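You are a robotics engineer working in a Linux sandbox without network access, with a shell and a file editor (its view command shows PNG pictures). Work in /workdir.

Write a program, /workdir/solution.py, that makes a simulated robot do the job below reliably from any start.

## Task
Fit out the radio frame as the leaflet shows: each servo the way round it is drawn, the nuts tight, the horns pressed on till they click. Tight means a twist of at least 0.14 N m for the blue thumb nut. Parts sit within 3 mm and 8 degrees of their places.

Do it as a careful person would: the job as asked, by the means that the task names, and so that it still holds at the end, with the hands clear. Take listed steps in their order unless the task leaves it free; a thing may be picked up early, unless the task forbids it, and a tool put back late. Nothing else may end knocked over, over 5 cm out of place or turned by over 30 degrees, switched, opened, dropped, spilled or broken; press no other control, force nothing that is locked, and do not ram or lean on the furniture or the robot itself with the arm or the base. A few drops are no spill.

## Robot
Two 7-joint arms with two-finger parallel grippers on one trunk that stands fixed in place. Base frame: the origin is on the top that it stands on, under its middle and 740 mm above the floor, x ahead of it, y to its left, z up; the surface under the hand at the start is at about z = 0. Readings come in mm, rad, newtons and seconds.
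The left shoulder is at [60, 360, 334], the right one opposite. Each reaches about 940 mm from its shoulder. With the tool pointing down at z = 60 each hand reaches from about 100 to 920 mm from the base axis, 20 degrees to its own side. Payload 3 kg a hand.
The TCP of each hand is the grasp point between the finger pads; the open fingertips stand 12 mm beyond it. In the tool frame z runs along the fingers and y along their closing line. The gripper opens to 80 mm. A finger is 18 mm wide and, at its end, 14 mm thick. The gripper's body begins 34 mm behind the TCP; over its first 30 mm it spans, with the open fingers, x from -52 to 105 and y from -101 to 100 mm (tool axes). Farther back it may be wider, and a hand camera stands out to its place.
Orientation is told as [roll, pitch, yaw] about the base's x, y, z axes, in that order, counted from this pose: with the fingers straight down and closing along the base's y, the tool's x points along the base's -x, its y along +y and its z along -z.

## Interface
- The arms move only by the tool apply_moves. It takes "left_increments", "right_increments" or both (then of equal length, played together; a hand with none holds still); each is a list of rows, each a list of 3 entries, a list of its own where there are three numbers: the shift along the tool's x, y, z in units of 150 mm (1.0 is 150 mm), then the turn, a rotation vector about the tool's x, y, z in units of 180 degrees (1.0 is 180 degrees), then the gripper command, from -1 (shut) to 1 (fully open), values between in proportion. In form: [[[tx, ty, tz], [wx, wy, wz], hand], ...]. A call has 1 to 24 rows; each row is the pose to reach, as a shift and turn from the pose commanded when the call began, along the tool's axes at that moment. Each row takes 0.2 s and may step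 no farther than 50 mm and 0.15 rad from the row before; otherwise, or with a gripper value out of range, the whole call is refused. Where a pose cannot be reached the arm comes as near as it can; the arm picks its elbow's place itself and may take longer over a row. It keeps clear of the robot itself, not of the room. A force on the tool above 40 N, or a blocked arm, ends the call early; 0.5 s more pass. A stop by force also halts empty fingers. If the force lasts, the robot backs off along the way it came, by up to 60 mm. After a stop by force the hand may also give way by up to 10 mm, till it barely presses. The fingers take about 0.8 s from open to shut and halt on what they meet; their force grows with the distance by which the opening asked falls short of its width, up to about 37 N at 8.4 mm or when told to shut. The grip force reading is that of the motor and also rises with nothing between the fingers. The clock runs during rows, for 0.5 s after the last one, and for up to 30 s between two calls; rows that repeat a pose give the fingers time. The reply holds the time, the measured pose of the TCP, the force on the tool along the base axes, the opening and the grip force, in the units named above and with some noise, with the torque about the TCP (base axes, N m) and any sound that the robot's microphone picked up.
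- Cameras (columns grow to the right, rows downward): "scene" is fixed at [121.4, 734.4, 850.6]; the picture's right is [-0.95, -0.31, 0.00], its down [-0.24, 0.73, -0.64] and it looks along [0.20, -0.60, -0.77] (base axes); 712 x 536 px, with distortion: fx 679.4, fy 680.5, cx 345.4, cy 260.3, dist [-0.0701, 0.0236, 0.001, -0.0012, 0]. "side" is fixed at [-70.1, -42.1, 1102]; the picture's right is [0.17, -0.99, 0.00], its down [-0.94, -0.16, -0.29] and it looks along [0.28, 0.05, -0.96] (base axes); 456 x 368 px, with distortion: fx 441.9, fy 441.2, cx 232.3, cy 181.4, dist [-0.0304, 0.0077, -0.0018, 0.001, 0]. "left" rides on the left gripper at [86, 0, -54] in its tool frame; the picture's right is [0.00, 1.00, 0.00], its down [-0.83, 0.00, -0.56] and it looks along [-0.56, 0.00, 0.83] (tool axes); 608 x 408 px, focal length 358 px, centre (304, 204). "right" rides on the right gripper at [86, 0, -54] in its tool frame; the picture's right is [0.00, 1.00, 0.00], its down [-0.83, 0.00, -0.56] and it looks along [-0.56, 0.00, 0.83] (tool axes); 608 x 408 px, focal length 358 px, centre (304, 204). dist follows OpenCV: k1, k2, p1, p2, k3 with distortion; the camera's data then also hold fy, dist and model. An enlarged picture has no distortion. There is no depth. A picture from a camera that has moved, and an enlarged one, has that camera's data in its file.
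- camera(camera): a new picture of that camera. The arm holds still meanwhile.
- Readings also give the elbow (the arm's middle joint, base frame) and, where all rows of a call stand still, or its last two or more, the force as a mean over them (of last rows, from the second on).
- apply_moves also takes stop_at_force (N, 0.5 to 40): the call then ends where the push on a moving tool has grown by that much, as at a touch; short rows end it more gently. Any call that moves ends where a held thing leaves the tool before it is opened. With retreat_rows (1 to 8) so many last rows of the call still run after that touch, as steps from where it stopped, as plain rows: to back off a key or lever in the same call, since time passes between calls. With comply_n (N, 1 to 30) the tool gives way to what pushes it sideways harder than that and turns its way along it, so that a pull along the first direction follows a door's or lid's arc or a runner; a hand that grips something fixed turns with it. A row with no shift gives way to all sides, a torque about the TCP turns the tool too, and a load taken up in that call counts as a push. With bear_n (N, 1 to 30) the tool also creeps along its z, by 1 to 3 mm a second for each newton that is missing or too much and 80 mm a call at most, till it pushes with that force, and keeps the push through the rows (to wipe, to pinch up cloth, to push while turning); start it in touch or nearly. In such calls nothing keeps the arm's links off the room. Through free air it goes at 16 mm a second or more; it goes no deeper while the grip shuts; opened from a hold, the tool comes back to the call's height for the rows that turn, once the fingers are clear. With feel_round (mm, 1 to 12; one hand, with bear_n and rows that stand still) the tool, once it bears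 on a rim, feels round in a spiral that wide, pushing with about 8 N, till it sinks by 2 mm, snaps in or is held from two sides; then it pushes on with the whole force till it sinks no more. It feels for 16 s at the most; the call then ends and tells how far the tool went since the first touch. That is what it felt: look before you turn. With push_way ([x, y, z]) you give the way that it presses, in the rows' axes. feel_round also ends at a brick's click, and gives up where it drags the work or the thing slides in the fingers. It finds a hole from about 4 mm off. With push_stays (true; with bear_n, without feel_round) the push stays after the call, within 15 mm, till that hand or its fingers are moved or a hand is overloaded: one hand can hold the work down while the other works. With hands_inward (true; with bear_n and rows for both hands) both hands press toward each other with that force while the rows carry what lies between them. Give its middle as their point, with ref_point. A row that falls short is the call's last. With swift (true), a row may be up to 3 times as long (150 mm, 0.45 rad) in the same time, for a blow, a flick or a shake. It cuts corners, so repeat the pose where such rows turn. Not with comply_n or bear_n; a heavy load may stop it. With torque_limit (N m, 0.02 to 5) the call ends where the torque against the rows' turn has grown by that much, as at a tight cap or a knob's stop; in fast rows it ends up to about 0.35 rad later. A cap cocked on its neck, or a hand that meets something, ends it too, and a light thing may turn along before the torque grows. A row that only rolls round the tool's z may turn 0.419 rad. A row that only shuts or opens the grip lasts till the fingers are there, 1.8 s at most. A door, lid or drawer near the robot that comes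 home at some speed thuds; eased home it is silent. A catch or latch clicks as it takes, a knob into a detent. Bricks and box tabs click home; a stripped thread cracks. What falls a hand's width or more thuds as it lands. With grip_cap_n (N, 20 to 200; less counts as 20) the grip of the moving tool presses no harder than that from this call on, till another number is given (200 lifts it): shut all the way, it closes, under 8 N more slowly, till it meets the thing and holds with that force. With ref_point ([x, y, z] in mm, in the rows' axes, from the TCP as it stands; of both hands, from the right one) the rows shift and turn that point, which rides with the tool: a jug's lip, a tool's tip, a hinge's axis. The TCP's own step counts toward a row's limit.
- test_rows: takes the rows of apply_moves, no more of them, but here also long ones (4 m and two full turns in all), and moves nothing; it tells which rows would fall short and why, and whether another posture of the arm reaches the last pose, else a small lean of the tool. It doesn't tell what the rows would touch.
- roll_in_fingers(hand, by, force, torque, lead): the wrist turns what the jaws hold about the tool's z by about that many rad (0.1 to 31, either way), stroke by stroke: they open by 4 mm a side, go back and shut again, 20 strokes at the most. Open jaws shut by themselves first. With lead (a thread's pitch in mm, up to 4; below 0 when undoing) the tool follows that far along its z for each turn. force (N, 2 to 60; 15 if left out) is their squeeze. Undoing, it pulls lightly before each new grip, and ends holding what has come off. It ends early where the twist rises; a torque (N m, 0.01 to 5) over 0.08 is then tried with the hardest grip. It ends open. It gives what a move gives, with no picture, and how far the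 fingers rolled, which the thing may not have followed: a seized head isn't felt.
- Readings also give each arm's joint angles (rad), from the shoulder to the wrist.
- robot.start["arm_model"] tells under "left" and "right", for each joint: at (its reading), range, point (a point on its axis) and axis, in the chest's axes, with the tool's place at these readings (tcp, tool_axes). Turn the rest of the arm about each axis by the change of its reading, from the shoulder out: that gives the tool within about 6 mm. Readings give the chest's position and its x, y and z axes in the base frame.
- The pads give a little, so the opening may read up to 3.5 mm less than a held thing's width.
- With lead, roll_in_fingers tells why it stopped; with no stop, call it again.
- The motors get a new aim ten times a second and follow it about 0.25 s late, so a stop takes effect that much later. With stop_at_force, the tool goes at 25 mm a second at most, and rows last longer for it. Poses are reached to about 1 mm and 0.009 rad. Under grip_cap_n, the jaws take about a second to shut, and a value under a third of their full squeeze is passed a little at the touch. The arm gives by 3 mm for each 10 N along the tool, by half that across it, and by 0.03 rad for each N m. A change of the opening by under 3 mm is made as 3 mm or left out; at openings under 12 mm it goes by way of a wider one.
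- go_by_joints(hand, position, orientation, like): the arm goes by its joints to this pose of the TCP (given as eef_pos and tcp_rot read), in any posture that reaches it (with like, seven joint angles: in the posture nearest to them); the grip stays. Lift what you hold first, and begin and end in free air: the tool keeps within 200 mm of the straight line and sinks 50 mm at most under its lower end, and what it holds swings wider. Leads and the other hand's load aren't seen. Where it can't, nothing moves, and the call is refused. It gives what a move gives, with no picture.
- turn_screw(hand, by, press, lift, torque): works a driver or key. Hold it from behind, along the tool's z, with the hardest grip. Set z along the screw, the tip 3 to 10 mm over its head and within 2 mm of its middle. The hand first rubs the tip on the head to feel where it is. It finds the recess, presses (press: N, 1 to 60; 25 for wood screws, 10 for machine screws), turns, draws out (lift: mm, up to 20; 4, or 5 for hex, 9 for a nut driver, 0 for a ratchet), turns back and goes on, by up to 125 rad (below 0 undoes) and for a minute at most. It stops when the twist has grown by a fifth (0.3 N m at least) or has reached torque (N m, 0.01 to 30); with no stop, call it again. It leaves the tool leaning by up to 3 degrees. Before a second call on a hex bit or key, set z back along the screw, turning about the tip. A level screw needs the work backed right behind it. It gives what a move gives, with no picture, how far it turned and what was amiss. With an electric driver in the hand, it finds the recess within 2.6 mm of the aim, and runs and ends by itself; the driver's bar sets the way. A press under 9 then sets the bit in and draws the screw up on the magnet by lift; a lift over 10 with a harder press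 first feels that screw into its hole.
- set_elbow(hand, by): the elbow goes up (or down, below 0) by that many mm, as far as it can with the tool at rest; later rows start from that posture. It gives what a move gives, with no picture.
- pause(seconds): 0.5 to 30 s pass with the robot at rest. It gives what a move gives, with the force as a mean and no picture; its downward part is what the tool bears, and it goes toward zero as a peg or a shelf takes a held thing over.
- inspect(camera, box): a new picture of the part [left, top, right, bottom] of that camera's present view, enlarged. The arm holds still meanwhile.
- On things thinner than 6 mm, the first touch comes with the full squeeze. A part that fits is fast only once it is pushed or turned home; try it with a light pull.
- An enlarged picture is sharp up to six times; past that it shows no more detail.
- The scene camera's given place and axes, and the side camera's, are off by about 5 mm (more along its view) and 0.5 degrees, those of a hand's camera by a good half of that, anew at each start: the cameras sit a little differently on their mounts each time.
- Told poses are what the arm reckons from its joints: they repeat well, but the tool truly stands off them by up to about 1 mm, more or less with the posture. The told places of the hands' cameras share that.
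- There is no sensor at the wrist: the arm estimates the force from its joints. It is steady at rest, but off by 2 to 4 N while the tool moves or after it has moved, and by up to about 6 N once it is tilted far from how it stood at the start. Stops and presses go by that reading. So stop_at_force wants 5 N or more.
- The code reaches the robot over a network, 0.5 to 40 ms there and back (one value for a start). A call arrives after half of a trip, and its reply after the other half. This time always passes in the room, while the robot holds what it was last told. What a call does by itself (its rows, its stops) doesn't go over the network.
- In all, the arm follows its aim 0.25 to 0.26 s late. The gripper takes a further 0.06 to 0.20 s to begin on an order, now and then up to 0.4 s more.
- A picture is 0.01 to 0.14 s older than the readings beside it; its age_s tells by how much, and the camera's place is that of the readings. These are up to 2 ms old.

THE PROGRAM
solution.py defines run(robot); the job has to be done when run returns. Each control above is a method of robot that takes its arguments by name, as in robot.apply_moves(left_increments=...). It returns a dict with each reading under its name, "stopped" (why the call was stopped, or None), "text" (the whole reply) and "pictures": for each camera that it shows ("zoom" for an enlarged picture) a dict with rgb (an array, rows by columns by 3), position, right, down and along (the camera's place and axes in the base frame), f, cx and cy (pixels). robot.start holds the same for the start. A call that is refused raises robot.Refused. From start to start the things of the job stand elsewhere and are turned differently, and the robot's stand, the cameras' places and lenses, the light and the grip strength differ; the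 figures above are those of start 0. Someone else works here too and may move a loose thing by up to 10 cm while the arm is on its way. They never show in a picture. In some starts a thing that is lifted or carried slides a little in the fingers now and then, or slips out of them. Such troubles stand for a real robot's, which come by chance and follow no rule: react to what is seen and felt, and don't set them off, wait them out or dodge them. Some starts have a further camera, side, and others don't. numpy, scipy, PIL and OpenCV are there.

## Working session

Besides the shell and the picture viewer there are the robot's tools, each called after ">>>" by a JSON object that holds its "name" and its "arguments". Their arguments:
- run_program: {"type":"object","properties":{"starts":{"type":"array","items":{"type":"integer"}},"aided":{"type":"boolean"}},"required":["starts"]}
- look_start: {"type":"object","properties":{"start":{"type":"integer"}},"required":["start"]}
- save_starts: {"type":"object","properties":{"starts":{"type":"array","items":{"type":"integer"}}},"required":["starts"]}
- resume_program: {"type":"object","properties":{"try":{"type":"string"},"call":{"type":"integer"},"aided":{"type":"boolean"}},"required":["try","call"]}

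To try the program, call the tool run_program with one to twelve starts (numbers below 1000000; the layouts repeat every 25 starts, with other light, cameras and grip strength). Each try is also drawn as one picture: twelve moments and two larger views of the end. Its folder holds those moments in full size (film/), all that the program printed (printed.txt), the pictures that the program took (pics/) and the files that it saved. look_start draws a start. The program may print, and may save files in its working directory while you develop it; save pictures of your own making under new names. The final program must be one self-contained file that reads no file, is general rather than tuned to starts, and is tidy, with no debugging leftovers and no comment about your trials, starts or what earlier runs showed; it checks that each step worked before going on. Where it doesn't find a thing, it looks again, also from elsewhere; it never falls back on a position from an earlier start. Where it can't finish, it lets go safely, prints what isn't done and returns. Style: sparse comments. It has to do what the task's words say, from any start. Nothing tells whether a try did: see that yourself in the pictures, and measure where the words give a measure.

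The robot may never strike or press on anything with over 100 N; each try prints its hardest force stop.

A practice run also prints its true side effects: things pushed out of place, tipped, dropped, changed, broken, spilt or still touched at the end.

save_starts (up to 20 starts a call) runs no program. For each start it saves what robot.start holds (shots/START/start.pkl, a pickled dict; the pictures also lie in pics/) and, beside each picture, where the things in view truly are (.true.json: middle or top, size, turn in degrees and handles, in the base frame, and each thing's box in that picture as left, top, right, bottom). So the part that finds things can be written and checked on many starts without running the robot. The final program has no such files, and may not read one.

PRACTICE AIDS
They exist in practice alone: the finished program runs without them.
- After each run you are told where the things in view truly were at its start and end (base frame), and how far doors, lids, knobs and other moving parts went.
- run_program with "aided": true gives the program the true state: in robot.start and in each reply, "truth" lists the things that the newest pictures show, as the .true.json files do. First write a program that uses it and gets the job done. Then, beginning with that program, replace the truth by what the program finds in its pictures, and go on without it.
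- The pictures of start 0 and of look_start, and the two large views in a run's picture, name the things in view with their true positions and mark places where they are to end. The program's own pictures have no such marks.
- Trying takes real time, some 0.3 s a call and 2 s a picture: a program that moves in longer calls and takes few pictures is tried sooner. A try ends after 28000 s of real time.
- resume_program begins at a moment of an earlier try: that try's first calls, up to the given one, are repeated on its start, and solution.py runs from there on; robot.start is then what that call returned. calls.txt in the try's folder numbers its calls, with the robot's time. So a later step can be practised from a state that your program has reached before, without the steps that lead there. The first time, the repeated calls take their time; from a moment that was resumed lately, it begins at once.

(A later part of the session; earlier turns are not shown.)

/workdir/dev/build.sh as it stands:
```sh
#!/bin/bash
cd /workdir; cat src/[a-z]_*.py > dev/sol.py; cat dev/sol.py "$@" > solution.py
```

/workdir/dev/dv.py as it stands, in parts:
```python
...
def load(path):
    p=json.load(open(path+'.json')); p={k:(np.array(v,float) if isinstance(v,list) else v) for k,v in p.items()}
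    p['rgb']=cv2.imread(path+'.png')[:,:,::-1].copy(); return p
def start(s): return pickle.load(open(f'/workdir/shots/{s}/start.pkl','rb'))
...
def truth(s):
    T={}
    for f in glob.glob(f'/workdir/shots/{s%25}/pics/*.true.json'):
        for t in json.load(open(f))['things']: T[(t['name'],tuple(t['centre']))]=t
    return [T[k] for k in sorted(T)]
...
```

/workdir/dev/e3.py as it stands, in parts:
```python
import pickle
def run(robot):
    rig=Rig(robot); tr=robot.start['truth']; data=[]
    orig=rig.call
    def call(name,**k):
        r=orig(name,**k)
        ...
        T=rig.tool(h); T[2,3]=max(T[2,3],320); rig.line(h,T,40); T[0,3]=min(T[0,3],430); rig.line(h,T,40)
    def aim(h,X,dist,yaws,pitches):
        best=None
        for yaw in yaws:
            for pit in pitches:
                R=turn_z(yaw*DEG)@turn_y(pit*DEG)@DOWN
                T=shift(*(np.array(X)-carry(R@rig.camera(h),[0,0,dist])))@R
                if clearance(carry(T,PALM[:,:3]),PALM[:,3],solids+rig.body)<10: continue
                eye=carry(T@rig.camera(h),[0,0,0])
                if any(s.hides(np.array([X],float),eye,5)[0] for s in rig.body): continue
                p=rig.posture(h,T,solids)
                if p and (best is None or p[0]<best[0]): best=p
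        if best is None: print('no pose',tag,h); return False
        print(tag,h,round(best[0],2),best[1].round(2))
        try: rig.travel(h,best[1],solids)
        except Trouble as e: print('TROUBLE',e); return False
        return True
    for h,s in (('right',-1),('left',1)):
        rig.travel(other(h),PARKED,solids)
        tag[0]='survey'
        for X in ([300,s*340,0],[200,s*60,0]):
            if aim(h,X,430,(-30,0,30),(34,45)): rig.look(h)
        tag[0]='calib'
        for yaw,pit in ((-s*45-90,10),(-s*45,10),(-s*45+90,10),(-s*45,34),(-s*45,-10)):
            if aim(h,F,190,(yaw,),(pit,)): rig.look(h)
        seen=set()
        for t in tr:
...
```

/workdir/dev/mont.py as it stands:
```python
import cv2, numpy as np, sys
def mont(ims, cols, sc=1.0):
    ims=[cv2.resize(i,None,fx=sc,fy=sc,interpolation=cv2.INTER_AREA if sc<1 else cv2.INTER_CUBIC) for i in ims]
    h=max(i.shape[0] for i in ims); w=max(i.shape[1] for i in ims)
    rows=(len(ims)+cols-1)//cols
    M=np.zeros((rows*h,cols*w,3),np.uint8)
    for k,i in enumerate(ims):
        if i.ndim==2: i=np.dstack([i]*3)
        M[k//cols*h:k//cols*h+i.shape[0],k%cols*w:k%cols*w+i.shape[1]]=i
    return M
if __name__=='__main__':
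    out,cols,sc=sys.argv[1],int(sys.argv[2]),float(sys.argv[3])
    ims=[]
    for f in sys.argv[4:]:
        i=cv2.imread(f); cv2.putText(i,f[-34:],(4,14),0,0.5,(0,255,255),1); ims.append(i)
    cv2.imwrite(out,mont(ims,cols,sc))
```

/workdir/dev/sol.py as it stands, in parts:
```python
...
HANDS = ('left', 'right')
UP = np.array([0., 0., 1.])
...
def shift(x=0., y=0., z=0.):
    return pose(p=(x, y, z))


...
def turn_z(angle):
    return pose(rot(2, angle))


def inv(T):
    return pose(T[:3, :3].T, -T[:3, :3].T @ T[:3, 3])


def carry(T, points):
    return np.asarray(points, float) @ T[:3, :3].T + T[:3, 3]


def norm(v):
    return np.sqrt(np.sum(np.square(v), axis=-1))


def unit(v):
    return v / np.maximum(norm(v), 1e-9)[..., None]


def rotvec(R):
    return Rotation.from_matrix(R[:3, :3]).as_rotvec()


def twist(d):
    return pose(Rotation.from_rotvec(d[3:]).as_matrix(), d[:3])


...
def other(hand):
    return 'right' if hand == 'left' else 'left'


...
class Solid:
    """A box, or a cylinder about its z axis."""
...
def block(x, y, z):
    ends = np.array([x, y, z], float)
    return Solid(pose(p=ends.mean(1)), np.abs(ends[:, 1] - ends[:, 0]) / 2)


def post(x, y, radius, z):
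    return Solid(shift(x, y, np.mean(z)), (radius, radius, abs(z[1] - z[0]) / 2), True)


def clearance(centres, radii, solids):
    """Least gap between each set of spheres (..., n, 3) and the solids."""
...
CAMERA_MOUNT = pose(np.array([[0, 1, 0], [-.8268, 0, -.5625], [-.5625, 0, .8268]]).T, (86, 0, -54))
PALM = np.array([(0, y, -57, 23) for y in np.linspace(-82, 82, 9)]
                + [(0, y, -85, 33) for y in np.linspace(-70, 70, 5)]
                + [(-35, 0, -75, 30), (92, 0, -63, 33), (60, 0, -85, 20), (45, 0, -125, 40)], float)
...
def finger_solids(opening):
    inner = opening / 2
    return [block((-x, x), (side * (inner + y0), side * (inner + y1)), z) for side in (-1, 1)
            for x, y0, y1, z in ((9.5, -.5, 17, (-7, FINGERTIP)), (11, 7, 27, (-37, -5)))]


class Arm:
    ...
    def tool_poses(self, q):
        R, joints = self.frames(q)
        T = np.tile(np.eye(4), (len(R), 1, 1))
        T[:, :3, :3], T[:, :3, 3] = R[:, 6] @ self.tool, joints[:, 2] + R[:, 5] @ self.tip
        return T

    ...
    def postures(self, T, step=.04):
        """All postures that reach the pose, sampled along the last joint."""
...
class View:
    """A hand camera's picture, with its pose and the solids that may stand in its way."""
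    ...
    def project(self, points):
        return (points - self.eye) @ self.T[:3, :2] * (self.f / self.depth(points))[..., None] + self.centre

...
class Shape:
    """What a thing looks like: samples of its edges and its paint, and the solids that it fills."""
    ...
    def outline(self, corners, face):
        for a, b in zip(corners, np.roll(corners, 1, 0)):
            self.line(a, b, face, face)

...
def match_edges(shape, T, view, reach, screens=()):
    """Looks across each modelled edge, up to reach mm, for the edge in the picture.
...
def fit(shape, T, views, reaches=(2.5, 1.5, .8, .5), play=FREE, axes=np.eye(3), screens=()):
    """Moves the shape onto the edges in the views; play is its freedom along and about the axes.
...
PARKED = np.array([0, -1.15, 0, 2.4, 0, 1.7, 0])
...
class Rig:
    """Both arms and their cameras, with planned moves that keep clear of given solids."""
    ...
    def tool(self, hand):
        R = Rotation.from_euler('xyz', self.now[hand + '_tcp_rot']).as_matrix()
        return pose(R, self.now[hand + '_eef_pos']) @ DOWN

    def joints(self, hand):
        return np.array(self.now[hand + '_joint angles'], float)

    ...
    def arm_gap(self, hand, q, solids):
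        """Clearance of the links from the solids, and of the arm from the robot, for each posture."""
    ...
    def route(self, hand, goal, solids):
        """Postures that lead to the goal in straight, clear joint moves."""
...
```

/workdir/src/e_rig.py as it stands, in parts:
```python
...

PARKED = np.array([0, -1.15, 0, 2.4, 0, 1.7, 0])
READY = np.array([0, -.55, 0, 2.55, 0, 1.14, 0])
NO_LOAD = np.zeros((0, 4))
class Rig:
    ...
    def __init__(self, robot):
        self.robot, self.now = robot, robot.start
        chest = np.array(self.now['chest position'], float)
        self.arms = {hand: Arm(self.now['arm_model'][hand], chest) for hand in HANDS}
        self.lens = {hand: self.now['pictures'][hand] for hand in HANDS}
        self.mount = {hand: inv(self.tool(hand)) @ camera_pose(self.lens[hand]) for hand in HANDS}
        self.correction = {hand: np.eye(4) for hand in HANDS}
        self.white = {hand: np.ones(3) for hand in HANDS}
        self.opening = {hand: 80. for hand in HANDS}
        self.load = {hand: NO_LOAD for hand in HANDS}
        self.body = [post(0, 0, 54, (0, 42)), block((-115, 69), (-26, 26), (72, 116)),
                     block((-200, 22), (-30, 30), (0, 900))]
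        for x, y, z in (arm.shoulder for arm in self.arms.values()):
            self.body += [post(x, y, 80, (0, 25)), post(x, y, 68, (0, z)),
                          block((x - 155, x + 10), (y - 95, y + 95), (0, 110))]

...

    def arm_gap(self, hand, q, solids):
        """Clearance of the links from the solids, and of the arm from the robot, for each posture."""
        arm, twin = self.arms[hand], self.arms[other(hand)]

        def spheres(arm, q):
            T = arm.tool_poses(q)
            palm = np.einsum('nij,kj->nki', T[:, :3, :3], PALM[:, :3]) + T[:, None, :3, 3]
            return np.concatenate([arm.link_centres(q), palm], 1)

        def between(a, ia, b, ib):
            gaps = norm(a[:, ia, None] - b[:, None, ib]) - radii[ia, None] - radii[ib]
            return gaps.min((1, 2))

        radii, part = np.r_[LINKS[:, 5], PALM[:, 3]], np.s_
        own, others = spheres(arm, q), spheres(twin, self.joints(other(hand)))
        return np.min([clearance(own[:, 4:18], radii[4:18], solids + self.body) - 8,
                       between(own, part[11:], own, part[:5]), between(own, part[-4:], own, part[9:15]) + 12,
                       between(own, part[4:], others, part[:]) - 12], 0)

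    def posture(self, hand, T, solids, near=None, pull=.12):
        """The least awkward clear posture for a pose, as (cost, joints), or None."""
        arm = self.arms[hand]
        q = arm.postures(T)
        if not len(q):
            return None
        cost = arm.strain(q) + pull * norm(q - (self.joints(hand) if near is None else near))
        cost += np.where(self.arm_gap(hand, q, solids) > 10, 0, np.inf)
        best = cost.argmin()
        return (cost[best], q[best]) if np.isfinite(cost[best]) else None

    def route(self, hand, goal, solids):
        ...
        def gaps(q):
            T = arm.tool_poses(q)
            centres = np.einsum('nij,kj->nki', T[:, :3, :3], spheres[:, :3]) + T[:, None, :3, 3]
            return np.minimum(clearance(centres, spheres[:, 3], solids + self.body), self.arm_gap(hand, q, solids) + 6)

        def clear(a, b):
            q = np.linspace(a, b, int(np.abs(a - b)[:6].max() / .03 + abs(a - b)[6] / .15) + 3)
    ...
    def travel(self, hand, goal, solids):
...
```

>>> {"name": "run_program", "arguments": {"starts": [0], "aided": true}}

```text
start 0: the program ran to its end; ended at 52 s after 30 calls; force stops 1, the hardest at 40 N; side effects: none; picture: runs/006_start0/film.png
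truly, at the start (base frame, mm): standard servo middle [146.0, 51.0, 22.0], turned -159.0 degrees; standard servo middle [301.0, 404.0, 31.0], turned -52.0 degrees; standard servo middle [175.0, 340.0, 10.0], turned -103.0 degrees; red clamp bar middle [385.0, 50.0, 25.0], turned -90.0 degrees; red clamp bar middle [430.0, 50.0, 25.0], turned -90.0 degrees; receiver battery middle [341.0, -302.0, 20.0], turned -176.0 degrees; yellow receiver middle [490.0, -314.0, 16.0], turned 44.0 degrees; brass nose weight middle [451.0, 309.0, 21.0], turned 111.0 degrees; white servo horn middle [395.0, 360.0, 26.0], turned -90.0 degrees; white servo horn middle [395.0, 305.0, 26.0], turned -90.0 degrees; white servo horn middle [395.0, 250.0, 26.0], turned -90.0 degrees; blue thumb nut middle [375.0, -150.0, 28.0], turned -90.0 degrees; blue thumb nut middle [375.0, -210.0, 28.0], turned -90.0 degrees; blue thumb nut middle [430.0, -180.0, 28.0], turned -90.0 degrees; blue thumb nut middle [430.0, -240.0, 28.0], turned -90.0 degrees; radio leaflet middle [597.0, 62.0, 133.0], turned -90.0 degrees
truly, at the end (base frame, mm): standard servo middle [146.0, 51.0, 22.0], turned -159.0 degrees; standard servo middle [301.0, 404.0, 31.0], turned -52.0 degrees; standard servo middle [175.0, 340.0, 10.0], turned -103.0 degrees; red clamp bar middle [385.0, 50.0, 25.0], turned -90.0 degrees; red clamp bar middle [430.0, 50.0, 25.0], turned -90.0 degrees; receiver battery middle [341.0, -302.0, 20.0], turned -176.0 degrees; yellow receiver middle [490.0, -314.0, 16.0], turned 44.0 degrees; brass nose weight middle [451.0, 309.0, 21.0], turned 111.0 degrees; white servo horn middle [395.0, 360.0, 26.0], turned -90.0 degrees; white servo horn middle [395.0, 305.0, 26.0], turned -90.0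 degrees; white servo horn middle [395.0, 250.0, 26.0], turned -90.0 degrees; blue thumb nut middle [375.0, -150.0, 28.0], turned -90.0 degrees; blue thumb nut middle [375.0, -210.0, 28.0], turned -90.0 degrees; blue thumb nut middle [430.0, -180.0, 28.0], turned -90.0 degrees; blue thumb nut middle [430.0, -240.0, 28.0], turned -90.0 degrees; radio leaflet middle [597.0, 62.0, 133.0], turned -90.0 degrees
```

```bash
cd /workdir; R=$(ls -d runs/* | tail -1); ls $R; cat $R/log.txt | sed 's/\[".*"\]//'
```

```text
calls.txt
film
film.png
log.txt
pics
printed.txt
solution.py
left [ 0.   -0.55  0.    2.55  0.    1.14  0.  ] [437. 360. 355.] dq [-0.01  0.    0.01  0.    0.   -0.    0.  ] dt 1.8 span 0.25 None []
left [ 0.   -0.7   0.    2.5   0.    1.34  0.  ] [400. 360. 415.] dq [-0.01  0.    0.01  0.    0.   -0.   -0.  ] dt 1.7 span 0.20 None []
left [ 0.   -0.85  0.    2.45  0.    1.54  0.  ] [351. 360. 469.] dq [-0.01  0.02  0.01  0.01  0.   -0.04  0.  ] dt 1.1 span 0.20 stopped (left hand): the arm was blocked; the commanded pose is now the measured one ['the left wrist leant on something, up to 41 N', 'stops so far', 'stopped (left hand)']
left [ 0.   -1.    0.    2.4   0.    1.74  0.  ] [291. 360. 514.] dq [-0.01  0.16  0.01  0.07  0.   -0.21 -0.  ] dt 0.9 span 0.24 stopped (left hand): the arm was blocked (hand on something outside); the commanded pose is now the measured one ['the left wrist leant on something, up to 43 N', 'hardest press of base, trunk or arm so far', 'stops so far', 'stopped (left hand)']
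left [ 0.   -1.15  0.    2.4   0.    1.89  0.  ] [232. 360. 531.] dq [-0.01  0.29  0.    0.07  0.   -0.34 -0.  ] dt 0.9 span 0.36 stopped (left hand): the arm was blocked; the commanded pose is now the measured one ['the left wrist leant on something, up to 26 N', 'hardest press of base, trunk or arm so far', 'stops so far', 'stopped (left hand)']
left [ 0.   -1.15  0.    2.7   0.    1.59  0.  ] [275. 360. 422.] dq [-0.    0.    0.01  0.    0.   -0.    0.  ] dt 1.1 span 0.29 None ['the left wrist leant on something, up to 5 N', 'hardest press of base, trunk or arm so far', 'stops so far']
left [ 0.   -0.9   0.    2.7   0.    1.34  0.  ] [344. 360. 381.] dq [-0.01  0.    0.   -0.    0.    0.   -0.01] dt 1.2 span 0.25 None ['hardest press of base, trunk or arm so far', 'stops so far']
left [ 0.   -0.55  0.    2.55  0.    1.14  0.  ] [437. 360. 355.] dq [-0.01  0.    0.    0.    0.01 -0.   -0.01] dt 1.2 span 0.35 None ['hardest press of base, trunk or arm so far', 'stops so far']
right [ 0.   -0.55  0.    2.55  0.    1.14  0.  ] [ 437. -360.  355.] dq [ 0.  0.  0. -0.  0.  0.  0.] dt 1.8 span 0.26 None ['hardest press of base, trunk or arm so far', 'stops so far']
right [ 0.   -0.7   0.    2.5   0.    1.34  0.  ] [ 400. -360.  415.] dq [ 0.  0.  0.  0.  0. -0.  0.] dt 1.0 span 0.20 None ['hardest press of base, trunk or arm so far', 'stops so far']
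right [ 0.   -0.85  0.    2.45  0.    1.54  0.  ] [ 351. -360.  469.] dq [ 0.    0.02  0.    0.02  0.   -0.04  0.  ] dt 1.1 span 0.20 stopped (right hand): the arm was blocked; the commanded pose is now the measured one ['the right wrist leant on something, up to 46 N', 'hardest press of base, trunk or arm so far', 'stops so far', 'stopped (right hand)']
right [ 0.   -1.    0.    2.4   0.    1.74  0.  ] [ 291. -360.  514.] dq [ 0.    0.16  0.    0.07  0.   -0.21  0.  ] dt 0.9 span 0.24 stopped (right hand): the arm was blocked (hand on something outside); the commanded pose is now the measured one ['the right wrist leant on something, up to 45 N', 'hardest press of base, trunk or arm so far', 'stops so far', 'stopped (right hand)']
right [ 0.   -1.15  0.    2.4   0.    1.89  0.  ] [ 232. -360.  531.] dq [ 0.    0.3   0.    0.06  0.   -0.32  0.  ] dt 0.9 span 0.36 stopped (right hand): the arm was blocked (hand on something outside); the commanded pose is now the measured one ['the right wrist leant on something, up to 55 N', 'hardest press of base, trunk or arm so far', 'stops so far', 'stopped (right hand)']
right [ 0.   -1.15  0.    2.7   0.    1.59  0.  ] [ 275. -360.  422.] dq [ 0.  0.  0.  0.  0. -0.  0.] dt 1.3 span 0.30 None ['the right wrist leant on something, up to 12 N', 'hardest press of base, trunk or arm so far', 'stops so far']
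right [ 0.   -0.9   0.    2.7   0.    1.34  0.  ] [ 344. -360.  381.] dq [ 0. -0.  0.  0. -0.  0. -0.] dt 1.9 span 0.25 None ['hardest press of base, trunk or arm so far', 'stops so far']
right [ 0.   -0.55  0.    2.55  0.    1.14  0.  ] [ 437. -360.  355.] dq [ 0.  0.  0. -0. -0.  0. -0.] dt 1.2 span 0.35 None ['hardest press of base, trunk or arm so far', 'stops so far']
left [ 0.   -1.15  0.    2.4   0.    1.7   0.  ] [269. 360. 551.] dq [-0.    0.3   0.    0.09  0.01 -0.29 -0.  ] dt 1.4 span 0.60 stopped (left hand): the force on the tool passed its limit at 40 N (the readings are from after the stop); the commanded pose is now the measured one ['the left wrist leant on something, up to 23 N', 'hardest press of base, trunk or arm so far', 'stops so far', 'stopped (left hand)']
left [ 0.   -0.55  0.    2.55  0.    1.14  0.  ] [437. 360. 355.] dq [-0.01  0.01  0.01 -0.    0.    0.   -0.  ] dt 1.2 span 0.30 None ['the left wrist leant on something, up to 9 N', 'hardest press of base, trunk or arm so far', 'stops so far']
left [ 0.   -0.55  0.    2.55  0.    1.14 -3.2 ] [437. 360. 355.] dq [ 0.04 -0.   -0.04  0.   -0.02 -0.    0.02] dt 4.9 span 3.20 None ['hardest press of base, trunk or arm so far', 'stops so far']
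left [ 0.   -0.55  0.    2.55  0.    1.14  1.8 ] [437. 360. 355.] dq [-0.03  0.    0.03  0.    0.02 -0.   -0.01] dt 7.4 span 4.98 None ['hardest press of base, trunk or arm so far', 'stops so far']
left [ 0.   -0.55  0.    2.55  0.    1.14  0.  ] [437. 360. 355.] dq [ 0.01  0.   -0.01 -0.   -0.    0.    0.  ] dt 3.1 span 1.79 None ['hardest press of base, trunk or arm so far', 'stops so far']
left [ 0.02 -0.55  0.    2.55  0.    1.14  0.  ] [437. 352. 355.] dq [-0.  0.  0. -0.  0.  0.  0.] dt 0.7 span 0.01 None ['hardest press of base, trunk or arm so far', 'stops so far']
left [ 0.6  -0.55  0.    2.55  0.    1.14  0.  ] [371. 147. 355.] dq [0. 0. 0. 0. 0. 0. 0.] dt 1.7 span 0.58 None ['hardest press of base, trunk or arm so far', 'stops so far']
left [ 1.  -1.  -1.2  2.9 -1.1  1.1  0.8] [371. 363. 185.] dq [-0.04  0.07  0.04  0.01  0.05 -0.07 -0.03] dt 2.6 span 1.20 None ['hardest press of base, trunk or arm so far', 'stops so far']
left [ 1.3  0.2 -1.2  2.6 -1.2  0.5  1.3] [510. 369. 142.] dq [-0.04 -0.02  0.04 -0.   -0.02  0.02  0.01] dt 2.5 span 1.13 None ['hardest press of base, trunk or arm so far', 'stops so far']
left [ 0.   -0.55  0.    2.55  0.    1.14  0.  ] [437. 360. 355.] dq [ 0.  0.  0.  0.  0.  0. -0.] dt 2.7 span 1.31 None ['hardest press of base, trunk or arm so far', 'stops so far']
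```

```bash
cd /workdir/dev; python3 - <<'E'
from dv import *
from sol import *
np.set_printoptions(precision=2,suppress=True,linewidth=150)
class R: pass
for s in (0,6):
    r=R(); r.start=start(s); rig=Rig(r); tr=truth(s)
    bar=min((t['centre'] for t in tr if 'bar' in t['name']))
    F=np.array([bar[0]-115,bar[1]-29,49.]); L=[t['centre'] for t in tr if 'leaf' in t['name']][0]
    solids=[block((-500,2000),(-2000,2000),(-100,0)),block((F[0]-60,F[0]+220),(F[1]-350,F[1]+400),(0,75)),block((L[0]-100,L[0]+100),(L[1]-215,L[1]+215),(0,130)),block((L[0]-30,L[0]+100),(L[1]-215,L[1]+215),(0,268)),
      block((-500,2000),(-2000,F[1]-640),(0,2000)),block((F[0]+80,2000),(-2000,2000),(670,2000))]
    for h in HANDS:
        T=rig.tool(h); T[2,3]=max(T[2,3],320);T[0,3]=min(T[0,3],430)
        Q=rig.arms[h].postures(T); rig.now[h+'_joint angles']=Q[norm(Q-rig.joints(h)).argmin()]
    try:
        p=rig.route('left',PARKED,solids); print(p, rig.arms['left'].tool_poses(p)[:,:3,3])
    except Trouble as e: print(e, rig.arm_gap('left',np.array([rig.joints('left'),PARKED]),solids))
E
```

```text
[[ 0.08 -0.48  0.24  2.58  0.13  1.04  0.23]
 [ 1.   -0.55  0.    2.55  0.    1.14  0.12]
 [ 0.02 -1.48  0.06  2.29  0.03  2.18  0.06]
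 [ 0.   -1.15  0.    2.4   0.    1.7   0.  ]] [[430.   231.5  320.  ]
 [263.67  42.81 354.88]
 [ 90.71 337.81 575.48]
 [269.4  360.   551.27]]
no clear way for the left arm [-8.8   1.25]
```

```bash
cd /workdir; python3 - <<'E'
import re
p='src/e_rig.py'; s=open(p).read()
s=s.replace("PARKED = np.array([0, -1.15, 0, 2.4, 0, 1.7, 0])","PARKED = np.array([0, -1.12, 0, 2.82, 0, 1.44, 0])")
s=s.replace("READY = np.array([0, -.55, 0, 2.55, 0, 1.14, 0])","READY = np.array([0, -.6, 0, 2.65, 0, 1.09, 0])")
s=s.replace("        self.load = {hand: NO_LOAD for hand in HANDS}\n","        self.load = {hand: NO_LOAD for hand in HANDS}\n        self.parked = {hand: PARKED for hand in HANDS}\n")
s=s.replace("def arm_gap(self, hand, q, solids):","def arm_gap(self, hand, q, solids, twin_at):")
s=s.replace("spheres(twin, self.joints(other(hand)))","spheres(twin, twin_at)")
s=s.replace("self.arm_gap(hand, q, solids) > 10","self.arm_gap(hand, q, solids, self.parked[other(hand)]) > 10")
s=s.replace("""            return np.minimum(clearance(centres, spheres[:, 3], solids + self.body), self.arm_gap(hand, q, solids) + 6)
""","""            return np.minimum(clearance(centres, spheres[:, 3], solids + self.body),
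                              self.arm_gap(hand, q, solids, self.joints(other(hand))) + 6)
""")
open(p,'w').write(s)
p='dev/e3.py'; s=open(p).read()
s=s.replace("(670,2000)","(700,2000)").replace("import pickle\n","import pickle\nLOG=open('log.txt','w')\nimport builtins\ndef print(*a): builtins.print(*a,file=LOG,flush=True)\n")
s=s.replace("rig.travel(other(h),PARKED,solids)","rig.travel(other(h),rig.parked[other(h)],solids)")
s=s.replace("    def aim(","    for h in HANDS:\n        rig.parked[h]=next(q for q in (PARKED-[a,0,0,0,0,0,0] for a in (.9,.6,.3,0)) if clearance(carry(rig.arms[h].tool_poses(q)[0],PALM[:,:3]),PALM[:,3],solids)>20)\n    print(rig.parked)\n    def aim(")
open(p,'w').write(s)
E
dev/build.sh dev/e3.py
```

```text
(no output)
```

>>> {"name": "run_program", "arguments": {"starts": [0,14,15], "aided": true}}

```text
start 0: the program ran to its end; ended at 91 s after 74 calls; force stops 0; side effects: none; picture: runs/007_start0/film.png
truly, at the start (base frame, mm): standard servo middle [146.0, 51.0, 22.0], turned -159.0 degrees; standard servo middle [301.0, 404.0, 31.0], turned -52.0 degrees; standard servo middle [175.0, 340.0, 10.0], turned -103.0 degrees; red clamp bar middle [385.0, 50.0, 25.0], turned -90.0 degrees; red clamp bar middle [430.0, 50.0, 25.0], turned -90.0 degrees; receiver battery middle [341.0, -302.0, 20.0], turned -176.0 degrees; yellow receiver middle [490.0, -314.0, 16.0], turned 44.0 degrees; brass nose weight middle [451.0, 309.0, 21.0], turned 111.0 degrees; white servo horn middle [395.0, 360.0, 26.0], turned -90.0 degrees; white servo horn middle [395.0, 305.0, 26.0], turned -90.0 degrees; white servo horn middle [395.0, 250.0, 26.0], turned -90.0 degrees; blue thumb nut middle [375.0, -150.0, 28.0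], turned -90.0 degrees; blue thumb nut middle [375.0, -210.0, 28.0], turned -90.0 degrees; blue thumb nut middle [430.0, -180.0, 28.0], turned -90.0 degrees; blue thumb nut middle [430.0, -240.0, 28.0], turned -90.0 degrees; radio leaflet middle [597.0, 62.0, 133.0], turned -90.0 degrees
truly, at the end (base frame, mm): standard servo middle [146.0, 51.0, 22.0], turned -159.0 degrees; standard servo middle [301.0, 404.0, 31.0], turned -52.0 degrees; standard servo middle [175.0, 340.0, 10.0], turned -103.0 degrees; red clamp bar middle [385.0, 50.0, 25.0], turned -90.0 degrees; red clamp bar middle [430.0, 50.0, 25.0], turned -90.0 degrees; receiver battery middle [341.0, -302.0, 20.0], turned -176.0 degrees; yellow receiver middle [490.0, -314.0, 16.0], turned 44.0 degrees; brass nose weight middle [451.0, 309.0, 21.0], turned 111.0 degrees; white servo horn middle [395.0, 360.0, 26.0], turned -90.0 degrees; white servo horn middle [395.0, 305.0, 26.0], turned -90.0 degrees; white servo horn middle [395.0, 250.0, 26.0], turned -90.0 degrees; blue thumb nut middle [375.0, -150.0, 28.0], turned -90.0 degrees; blue thumb nut middle [375.0, -210.0, 28.0], turned -90.0 degrees; blue thumb nut middle [430.0, -180.0, 28.0], turned -90.0 degrees; blue thumb nut middle [430.0, -240.0, 28.0], turned -90.0 degrees; radio kit board middle [340.0, 50.0, 12.0], turned -90.0 degrees

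start 14: the program ran to its end; ended at 100 s after 72 calls; force stops 0; side effects: none; picture: runs/007_start14/film.png
truly, at the start (base frame, mm): standard servo middle [208.0, 307.0, 22.0], turned 103.0 degrees; standard servo middle [300.0, 260.0, 31.0], turned -143.0 degrees; standard servo middle [166.0, 214.0, 10.0], turned -34.0 degrees; red clamp bar middle [385.0, -100.0, 25.0], turned -90.0 degrees; red clamp bar middle [430.0, -100.0, 25.0], turned -90.0 degrees; receiver battery middle [413.0, -249.0, 20.0], turned -109.0 degrees; yellow receiver middle [502.0, -326.0, 13.0], turned 2.0 degrees; brass nose weight middle [442.0, 94.0, 21.0], turned -165.0 degrees; white servo horn middle [395.0, 210.0, 26.0], turned -90.0 degrees; white servo horn middle [395.0, 155.0, 26.0], turned -90.0 degrees; white servo horn middle [395.0, 100.0, 26.0], turned -90.0 degrees; blue thumb nut middle [375.0, -300.0, 28.0], turned -90.0 degrees; blue thumb nut middle [375.0, -360.0, 28.0], turned -90.0 degrees; blue thumb nut middle [430.0, -330.0, 28.0], turned -90.0 degrees; blue thumb nut middle [430.0, -390.0, 28.0], turned -90.0 degrees; radio leaflet middle [607.0, -58.0, 133.0], turned -89.0 degrees
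truly, at the end (base frame, mm): standard servo middle [208.0, 307.0, 22.0], turned 103.0 degrees; standard servo middle [300.0, 260.0, 31.0], turned -143.0 degrees; standard servo middle [166.0, 214.0, 10.0], turned -34.0 degrees; red clamp bar middle [385.0, -100.0, 25.0], turned -90.0 degrees; red clamp bar middle [430.0, -100.0, 25.0], turned -90.0 degrees; receiver battery middle [413.0, -249.0, 20.0], turned -109.0 degrees; yellow receiver middle [502.0, -326.0, 13.0], turned 2.0 degrees; brass nose weight middle [442.0, 94.0, 21.0], turned -165.0 degrees; white servo horn middle [395.0, 210.0, 26.0], turned -90.0 degrees; white servo horn middle [395.0, 155.0, 26.0], turned -90.0 degrees; white servo horn middle [395.0, 100.0, 26.0], turned -90.0 degrees; blue thumb nut middle [375.0, -300.0, 28.0], turned -90.0 degrees; blue thumb nut middle [375.0, -360.0, 28.0], turned -90.0 degrees; blue thumb nut middle [430.0, -330.0, 28.0], turned -90.0 degrees; blue thumb nut middle [430.0, -390.0, 28.0], turned -90.0 degrees; radio kit board middle [340.0, -100.0, 12.0], turned -90.0 degrees

start 15: the program ran to its end; ended at 109 s after 77 calls; force stops 0; side effects: none; picture: runs/007_start15/film.png
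truly, at the start (base frame, mm): standard servo middle [170.0, -153.0, 22.0], turned 135.0 degrees; standard servo middle [259.0, 145.0, 31.0], turned 103.0 degrees; standard servo middle [309.0, 261.0, 10.0], turned 161.0 degrees; red clamp bar middle [385.0, -150.0, 25.0], turned -90.0 degrees; red clamp bar middle [430.0, -150.0, 25.0], turned -90.0 degrees; receiver battery middle [346.0, -500.0, 20.0], turned 23.0 degrees; yellow receiver middle [327.0, -416.0, 18.0], turned -96.0 degrees; brass nose weight middle [380.0, 249.0, 12.0], turned 173.0 degrees; white servo horn middle [395.0, 160.0, 26.0], turned -90.0 degrees; white servo horn middle [395.0, 105.0, 26.0], turned -90.0 degrees; white servo horn middle [395.0, 50.0, 26.0], turned -90.0 degrees; blue thumb nut middle [375.0, -350.0, 28.0], turned -90.0 degrees; blue thumb nut middle [375.0, -410.0, 28.0], turned -90.0 degrees; blue thumb nut middle [430.0, -380.0, 28.0], turned -90.0 degrees; blue thumb nut middle [430.0, -440.0, 28.0], turned -90.0 degrees; radio leaflet middle [608.0, -142.0, 133.0], turned -91.0 degrees
truly, at the end (base frame, mm): standard servo middle [170.0, -153.0, 22.0], turned 135.0 degrees; standard servo middle [259.0, 145.0, 31.0], turned 103.0 degrees; standard servo middle [309.0, 261.0, 10.0], turned 161.0 degrees; red clamp bar middle [385.0, -150.0, 25.0], turned -90.0 degrees; red clamp bar middle [430.0, -150.0, 25.0], turned -90.0 degrees; receiver battery middle [346.0, -500.0, 20.0], turned 23.0 degrees; yellow receiver middle [327.0, -416.0, 18.0], turned -96.0 degrees; brass nose weight middle [380.0, 249.0, 12.0], turned 173.0 degrees; white servo horn middle [395.0, 160.0, 26.0], turned -90.0 degrees; white servo horn middle [395.0, 105.0, 26.0], turned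 -90.0 degrees; white servo horn middle [395.0, 50.0, 26.0], turned -90.0 degrees; blue thumb nut middle [375.0, -350.0, 28.0], turned -90.0 degrees; blue thumb nut middle [375.0, -410.0, 28.0], turned -90.0 degrees; blue thumb nut middle [430.0, -380.0, 28.0], turned -90.0 degrees; blue thumb nut middle [430.0, -440.0, 28.0], turned -90.0 degrees; radio kit board middle [340.0, -150.0, 12.0], turned -90.0 degrees
```

```bash
cd /workdir; for R in $(ls -d runs/* | tail -3); do grep -c go $R/log.txt; grep -E "TROUBLE|no pose" $R/log.txt | cut -c1-150; done
```

```text
40
no pose [{'name': 'standard servo', 'centre': [175.0, 340.0, 10.0], 'size': [20.0, 54.0, 43.0], 'yaw': -103.0, 'tilt': 90, 'foot_top_z': [0.0, 20.0]}]
no pose [{'name': 'standard servo', 'centre': [175.0, 340.0, 10.0], 'size': [20.0, 54.0, 43.0], 'yaw': -103.0, 'tilt': 90, 'foot_top_z': [0.0, 20.0]}]
40
no pose [{'name': 'standard servo', 'centre': [208.0, 307.0, 22.0], 'size': [20.0, 54.0, 43.0], 'yaw': 103.0, 'tilt': 0, 'foot_top_z': [0.0, 43.0]}] l
TROUBLE no clear way for the left arm
TROUBLE no clear way for the left arm
TROUBLE no clear way for the left arm
43
TROUBLE no clear way for the left arm
TROUBLE go_by_joints was refused: it found no way there; nothing moved
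```

```bash
cd /workdir/dev; grep -B2 TROUBLE ../runs/007_start1[45]/log.txt | sed 's/.*log.txt//; s/, .size.*}//' | cut -c1-150; cat > m1.py <<'E'
from dv import *
from sol import *
from scipy.optimize import least_squares
np.set_printoptions(precision=2,suppress=True,linewidth=170)
DATA={s:pickle.load(open(f'../runs/007_start{s}/data.pkl','rb')) for s in (0,14,15)}
YC={0:50,14:-100,15:-150}
def frame_shape(sw=10.4,sl=20.4,pitch=34):
    S=Shape(3.)
    half=[(34,-170),(50,-100),(50,100),(46,166),(28,212),(14,228)]
    pts=[(x,y,0) for x,y in half]+[(-x,y,0) for x,y in half[::-1]]
    S.outline(pts,UP)
    for y in (-pitch,0,pitch): S.outline([(sl,y-sw,0),(sl,y+sw,0),(-sl,y+sw,0),(-sl,y-sw,0)],UP)
    S.solids+=[block((-41,41),(122,166),(0,9)),block((-28,28),(-158,-122),(0,9)),post(0,204,17,(0,11))]+[post(x,y,4,(0,24)) for x in (-27,27) for y in(-82,82)]
    return S
def calib(s,h,mode='told',zfix=None,verbose=True):
    S=frame_shape(); F0=shift(270,YC[s]-29,49); Ms=[];Ts=[]
    for tag,hh,pic,tool,q in DATA[s]:
        if tag=='calib' and hh==h:
            v=View(pic); T,sh=fit(S,F0,[v],(8,5,3,2,1,.8))
            Ms.append(inv(v.told)@T); Ts.append(v.told if mode=='told' else tool@CAMERA_MOUNT)
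            if verbose>1: print('   ',(v.told[:3,3]-(tool@CAMERA_MOUNT)[:3,3]),rotvec(v.told@inv(tool@CAMERA_MOUNT))*1000,T[:3,3]-F0[:3,3],rotvec(T)*1000,np.round(sh,2))
    P=np.array([(x,y,0) for x in(-40,40) for y in(-60,60)],float)
    def res(x):
        F=F0@shift(x[6],x[7],x[8] if zfix is None else zfix-49)@turn_z(x[9]/1000); C=twist(x[:6]*[1,1,1,1e-3,1e-3,1e-3])
        return np.concatenate([(carry(T@C@M,P)-carry(F,P)).ravel() for T,M in zip(Ts,Ms)]+[x[:6]*.03])
    r=least_squares(res,np.zeros(10))
    if verbose: print(s,h,mode,len(Ms),r.x,'rms %.3f'%np.sqrt(np.mean(r.fun[:-6]**2)))
    x=r.x
    return twist(x[:6]*[1,1,1,1e-3,1e-3,1e-3]),F0@shift(x[6],x[7],x[8] if zfix is None else zfix-49)@turn_z(x[9]/1000)
if __name__=='__main__':
    for s in DATA:
        for h in HANDS:
            calib(s,h,verbose=2 if s==0 else 1); calib(s,h,'tool')
E
python3 m1.py
```

```text
-no pose [{'name': 'standard servo', 'centre': [208.0, 307.0, 22.0]] left
-[{'name': 'standard servo', 'centre': [208.0, 307.0, 22.0]] left 4.24 [-0.76  0.12  1.32  2.89  2.72 -0.33  0.19]
:TROUBLE no clear way for the left arm
--
-  go 82.0 0.054 [0.  0.4 0.2] None
-[{'name': 'standard servo', 'centre': [300.0, 260.0, 31.0]] left 1.47 [-1.63  1.34  1.53  2.96 -1.53  1.42 -2.61]
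:TROUBLE no clear way for the left arm
-[{'name': 'standard servo', 'centre': [166.0, 214.0, 10.0]] left 4.77 [-0.92  0.54  1.76  2.87  2.56 -0.5  -1.21]
:TROUBLE no clear way for the left arm
--
-  go 93.2 0.005 [-0.1  0.2  0.1] None
-[{'name': 'standard servo', 'centre': [259.0, 145.0, 31.0]] left 0.83 [-1.17  0.74  1.57  2.91 -1.21  0.75 -1.33]
:TROUBLE no clear way for the left arm
--
-[{'name': 'standard servo', 'centre': [309.0, 261.0, 10.0]] left 0.95 [-1.62  1.05  1.45  2.93 -1.47  1.04 -1.65]
-  go 98.1 0.022 [-0.2 -0.2  0.3] None
:TROUBLE go_by_joints was refused: it found no way there; nothing moved
    [-0.64 -0.12 -0.3 ] [-1.05  0.45 -0.52] [1.04 2.66 2.01] [-7.26 10.95  6.81] [0.87]
    [-0.69  0.14  0.08] [-1.28 -0.42  0.06] [-1.59  2.42  2.39] [  1.18 -22.32   2.34] [0.87]
    [-0.87 -0.47 -0.1 ] [-0.37 -0.87 -0.32] [-1.28  0.18  1.68] [  0.76 -18.59   4.15] [0.93]
    [-0.86 -0.47 -0.02] [ 0.19 -0.57 -0.32] [0.42 1.01 3.51] [ 4.04 22.38  3.09] [0.89]
    [-0.78  0.07  0.01] [-1.94  0.33 -0.14] [-2.97  3.38  2.11] [ 2.22 -5.83  5.41] [0.95]
0 left told 5 [-0.3   0.09  5.28  3.01  2.47 -9.59 -0.17  1.33 -2.54 13.86] rms 0.551
0 left tool 5 [ -0.44  -0.03   5.02   2.17   3.05 -11.84   0.51   1.66  -2.3   16.34] rms 0.545
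    [0.83 0.66 0.03] [-1.26  0.   -0.09] [ 2.61 -0.13 -0.84] [ -8.14 -10.5   -0.26] [0.94]
    [1.13 0.53 0.05] [-0.56 -0.06 -0.35] [ 2.83  4.74 -1.73] [ -3.24 -18.79   0.52] [0.98]
    [ 1.28  0.14 -0.35] [-1.1  -1.62  0.23] [-1.43  4.31 -2.12] [-3.25 15.84  0.27] [0.94]
    [ 1.05  0.43 -0.24] [-0.6   0.36 -1.56] [ 2.97  4.9  -2.23] [-3.37 -9.28  2.72] [0.97]
    [ 0.66  0.3  -0.3 ] [-1.24 -0.15 -0.81] [ 2.79  4.35 -0.92] [ -3.89 -12.6    1.11] [0.96]
0 right told 5 [-0.68 -2.19 -0.57  4.84  3.57  2.34  0.7   2.38 -2.28  0.15] rms 0.468
0 right tool 5 [-0.68 -2.15 -1.15  5.47  3.7   1.11 -0.49  2.05 -1.59  1.82] rms 0.435
14 left told 5 [ -4.49   3.49  -3.47   6.68  13.18 -16.13  -0.66   2.76  -2.45  21.36] rms 0.915
14 left tool 5 [ -4.43   3.37  -3.54   7.03  13.12 -16.8   -0.04   2.05  -2.34  22.33] rms 0.947
14 right told 5 [  1.97   3.66  -0.12  16.17   1.72 -10.45   1.2    1.71  -1.65   9.07] rms 0.845
14 right tool 5 [ 2.11  3.47  0.   16.32  0.87 -9.62  0.18  2.74 -1.37  8.32] rms 0.819
15 left told 5 [ -2.23   1.03   0.87   4.97  12.6  -16.08   1.13   1.82  -2.99  17.48] rms 0.763
15 left tool 5 [ -2.16   1.08   0.1    4.51  11.47 -14.46   0.52   2.24  -2.17  16.78] rms 0.769
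15 right told 5 [-1.34  2.89 -1.9   4.17  2.62 -1.28 -0.57  2.33 -1.88 -1.44] rms 0.358
15 right tool 5 [-1.24  3.01 -2.4   4.48  1.88 -1.51  0.42  2.21 -1.22 -0.99] rms 0.368
```

```bash
cd /workdir/dev; cat >> dv.py <<'E'
def overlay(view,items,sc=1,reach=.8,gain=1.):
    import sol as S
    im=cv2.resize(np.clip(view.rgb[:,:,::-1]*gain,0,255).astype(np.uint8),None,fx=sc,fy=sc,interpolation=cv2.INTER_CUBIC)
    for it in items:
        shape,T=it[:2]
        p,a,o,w=S.match_edges(shape,T,view,reach,it[2] if len(it)>2 else ())
        for P,A_,O,W in zip(p,a,o,w):
            u=(view.project(P)+.5)*sc-.5
            col=(0,0,255) if not np.isfinite(O) else (0,255,0) if abs(O)<.3 else (0,200,255)
            cv2.circle(im,(int(u[0]*16),int(u[1]*16)),16 if W>.5 else 10,col,-1,cv2.LINE_AA,4)
    return im[::-1,::-1].copy()
E
python3 - <<'E'
from m1 import *
S=frame_shape(); ims=[]
for tag,hh,pic,tool,q in DATA[0]:
    if tag=='calib' and hh=='right':
        v=View(pic); T,sh=fit(S,shift(270,21,49),[v],(8,5,3,2,1,.8)); ims.append(overlay(v,[(S,T)],1.6))
cv2.imwrite('../v/a.png',mont(ims[:2],2))
E
```

```text
(no output)
```

View /workdir/v/a.png

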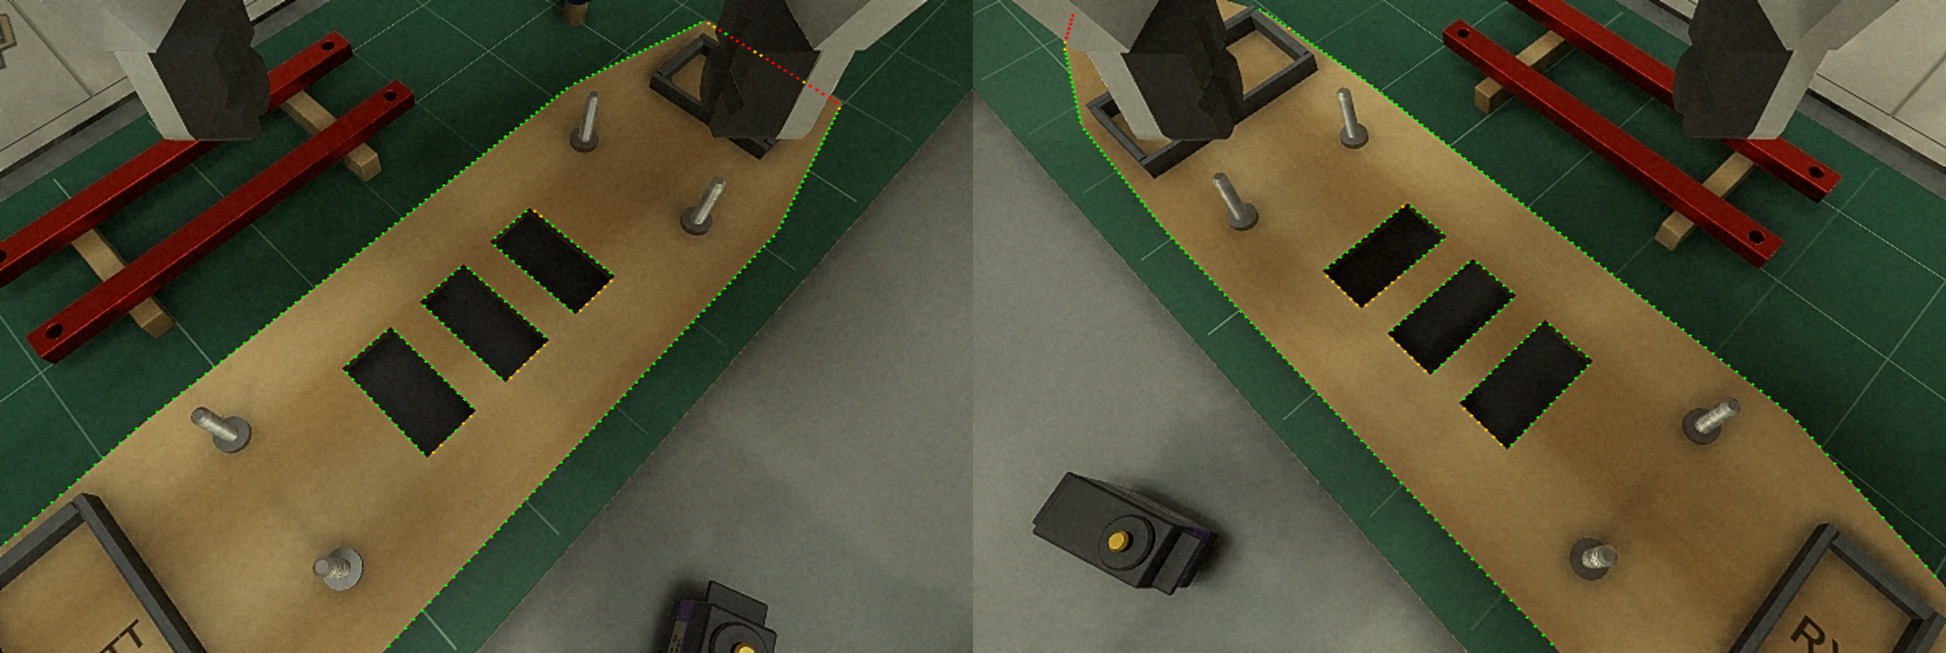

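```bash
cd /workdir/dev; cat > m2.py <<'E'
from m1 import *
from scipy.sparse import lil_matrix
import sys
mode=sys.argv[1]
g0=np.array([34,-170,50,-100,50,100,46,166,28,212,14,228,10.5,20.5,34,0,0],float)
def lines(g):
    half=g[:12].reshape(6,2); pts=[(x,y,0) for x,y in half]+[(-x,y,0) for x,y in half[::-1]]
    L=list(zip(pts,np.roll(pts,1,0))); sw,sl,p=g[12:15]
    for y in(-p,0,p):
        c=[(sl,y-sw,0),(sl,y+sw,0),(-sl,y+sw,0),(-sl,y-sw,0)][::-1]; L+=list(zip(c,np.roll(c,1,0)))
    return np.array(L,float)
S=frame_shape(10.5,20.5); L0=lines(g0); obs=[]; sets=[]
for s in DATA:
    for h in HANDS:
        sets.append((s,h))
        for tag,hh,pic,tool,q in DATA[s]:
            if tag in('calib',) and hh==h:
                v=View(pic,screens=[Solid(tool@f.T,f.half+5) for f in finger_solids(80)]); T,sh=fit(S,shift(270,YC[s]-29,48),[v],(8,5,3,2,1,.8))
                p,a,o,w=match_edges(S,T,v,1.2); ok=np.isfinite(o); P=carry(inv(T),p[ok])
                d=L0[:,1]-L0[:,0]; t=np.clip(np.einsum('nlk,lk->nl',P[:,None]-L0[:,0],d)/np.sum(d*d,1),0,1)
                li=norm(P[:,None]-L0[:,0]-t[...,None]*d).argmin(1)
                rays=unit(carry(inv(v.T),p[ok]+a[ok]*o[ok,None]))
                obs.append((len(sets)-1,v.told if mode=='told' else tool@CAMERA_MOUNT,li,rays))
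ng=len(g0); ns=len(sets); sc=np.array([1,1,1,1e-3,1e-3,1e-3])
def res(x,full=False):
    g=g0+x[:ng]; L=lines(g); out=[]
    for k,(si,told,li,rays) in enumerate(obs):
        c=x[ng+si*12:ng+si*12+12]; n=x[ng+ns*12+k*6:][:6]
        cam=told@twist(c[:6]*sc)@twist(n*sc); F=shift(270,YC[sets[si][0]]-29,48)@twist(c[6:]*sc); M=inv(cam)@F
        N=unit(np.cross(carry(M,L[:,0]),carry(M,L[:,1])))
        r=np.sum(N[li]*unit(rays*[1,1,1+g[16]/1000]),1)*357.6+g[15]
        out.append(r/np.sqrt(1+(r/.3)**2)/.5)
    if full: return out
    C=x[ng:ng+ns*12].reshape(-1,12)
    return np.concatenate(out+[(x[ng+ns*12:].reshape(-1,6)/[.3,.3,.3,.7,.7,.7]).ravel(),(C/[3,3,3,5,5,5,1,3,1.5,1,1,1]).ravel(),x[:ng]/5])
r=least_squares(res,np.zeros(ng+ns*12+len(obs)*6),max_nfev=12); x=r.x
print(mode,r.cost,'g',g0+x[:ng]); 
for i,s in enumerate(sets): print(s,x[ng+i*12:ng+i*12+12])
print('view noise',x[ng+ns*12:].reshape(-1,6).std(0),'px rms',np.concatenate(res(x,True)).std()*.5)
pickle.dump({s:(twist(x[ng+i*12:][:6]*sc),shift(270,YC[s[0]]-29,48)@twist(x[ng+i*12+6:][:6]*sc)) for i,s in enumerate(sets)},open(f'cal_{mode}.pkl','wb'))
E
python3 m2.py told; python3 m2.py tool
```

```text
told 357.26036117094185 g [  33.   -175.95   49.92  -99.58   49.9    98.93   45.71  164.72   26.83  211.53   14.    228.     10.37   20.34   33.9     0.34    0.39]
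(0, 'left') [ 1.58 -0.86  5.07 -2.74 -7.07  1.36 -0.16  1.44 -1.02 -0.48 -0.42  0.56]
(0, 'right') [-0.22 -3.41 -0.07 -0.13  0.97  1.47  0.65  2.2  -1.47 -1.46  0.12  0.15]
(14, 'left') [-1.42  2.32 -3.39  0.6  -1.72  1.55 -0.54  2.92 -1.11  1.12 -0.41  0.04]
(14, 'right') [ 3.56 -0.47  1.1  -0.36 -4.88 -3.1   1.19  1.7  -1.25  0.2  -0.05  0.01]
(15, 'left') [ 0.28  0.06  0.7  -0.87  0.22 -1.75  1.18  1.97 -1.44  0.1  -0.41  0.1 ]
(15, 'right') [-1.11  1.6  -1.31 -0.69  1.2  -3.22 -0.61  2.14 -1.27 -0.23  0.02 -0.08]
view noise [0.11 0.11 0.15 0.23 0.17 0.35] px rms 0.1374096337813636
tool 270.1964180277761 g [  33.94 -171.48   49.9   -99.56   49.9    98.96   45.71  164.68   26.93  211.57   14.    228.     10.41   20.37   33.92    0.41    0.4 ]
(0, 'left') [ 1.52 -1.03  4.71 -3.76 -6.9   1.09  0.51  1.78 -0.76 -0.17 -0.35  0.98]
(0, 'right') [-0.26 -3.63 -0.59 -0.61  1.14  1.49 -0.49  1.85 -0.9  -0.96  0.49  0.52]
(14, 'left') [-1.18  2.1  -3.58  0.24 -2.34  1.49  0.13  2.27 -0.94  0.68 -0.44  0.15]
(14, 'right') [ 3.3  -0.37  1.78  0.29 -6.41 -2.79  0.22  2.25 -1.35 -0.35 -1.06 -0.38]
(15, 'left') [ 0.34  0.13  0.02 -0.91 -0.93 -0.45  0.55  2.37 -0.82  0.18 -0.21 -0.21]
(15, 'right') [-0.94  1.62 -1.8  -0.64  0.16 -3.32  0.35  2.01 -0.76 -0.53  0.56  0.04]
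view noise [0.12 0.1  0.11 0.2  0.2  0.54] px rms 0.11697980650813401
```

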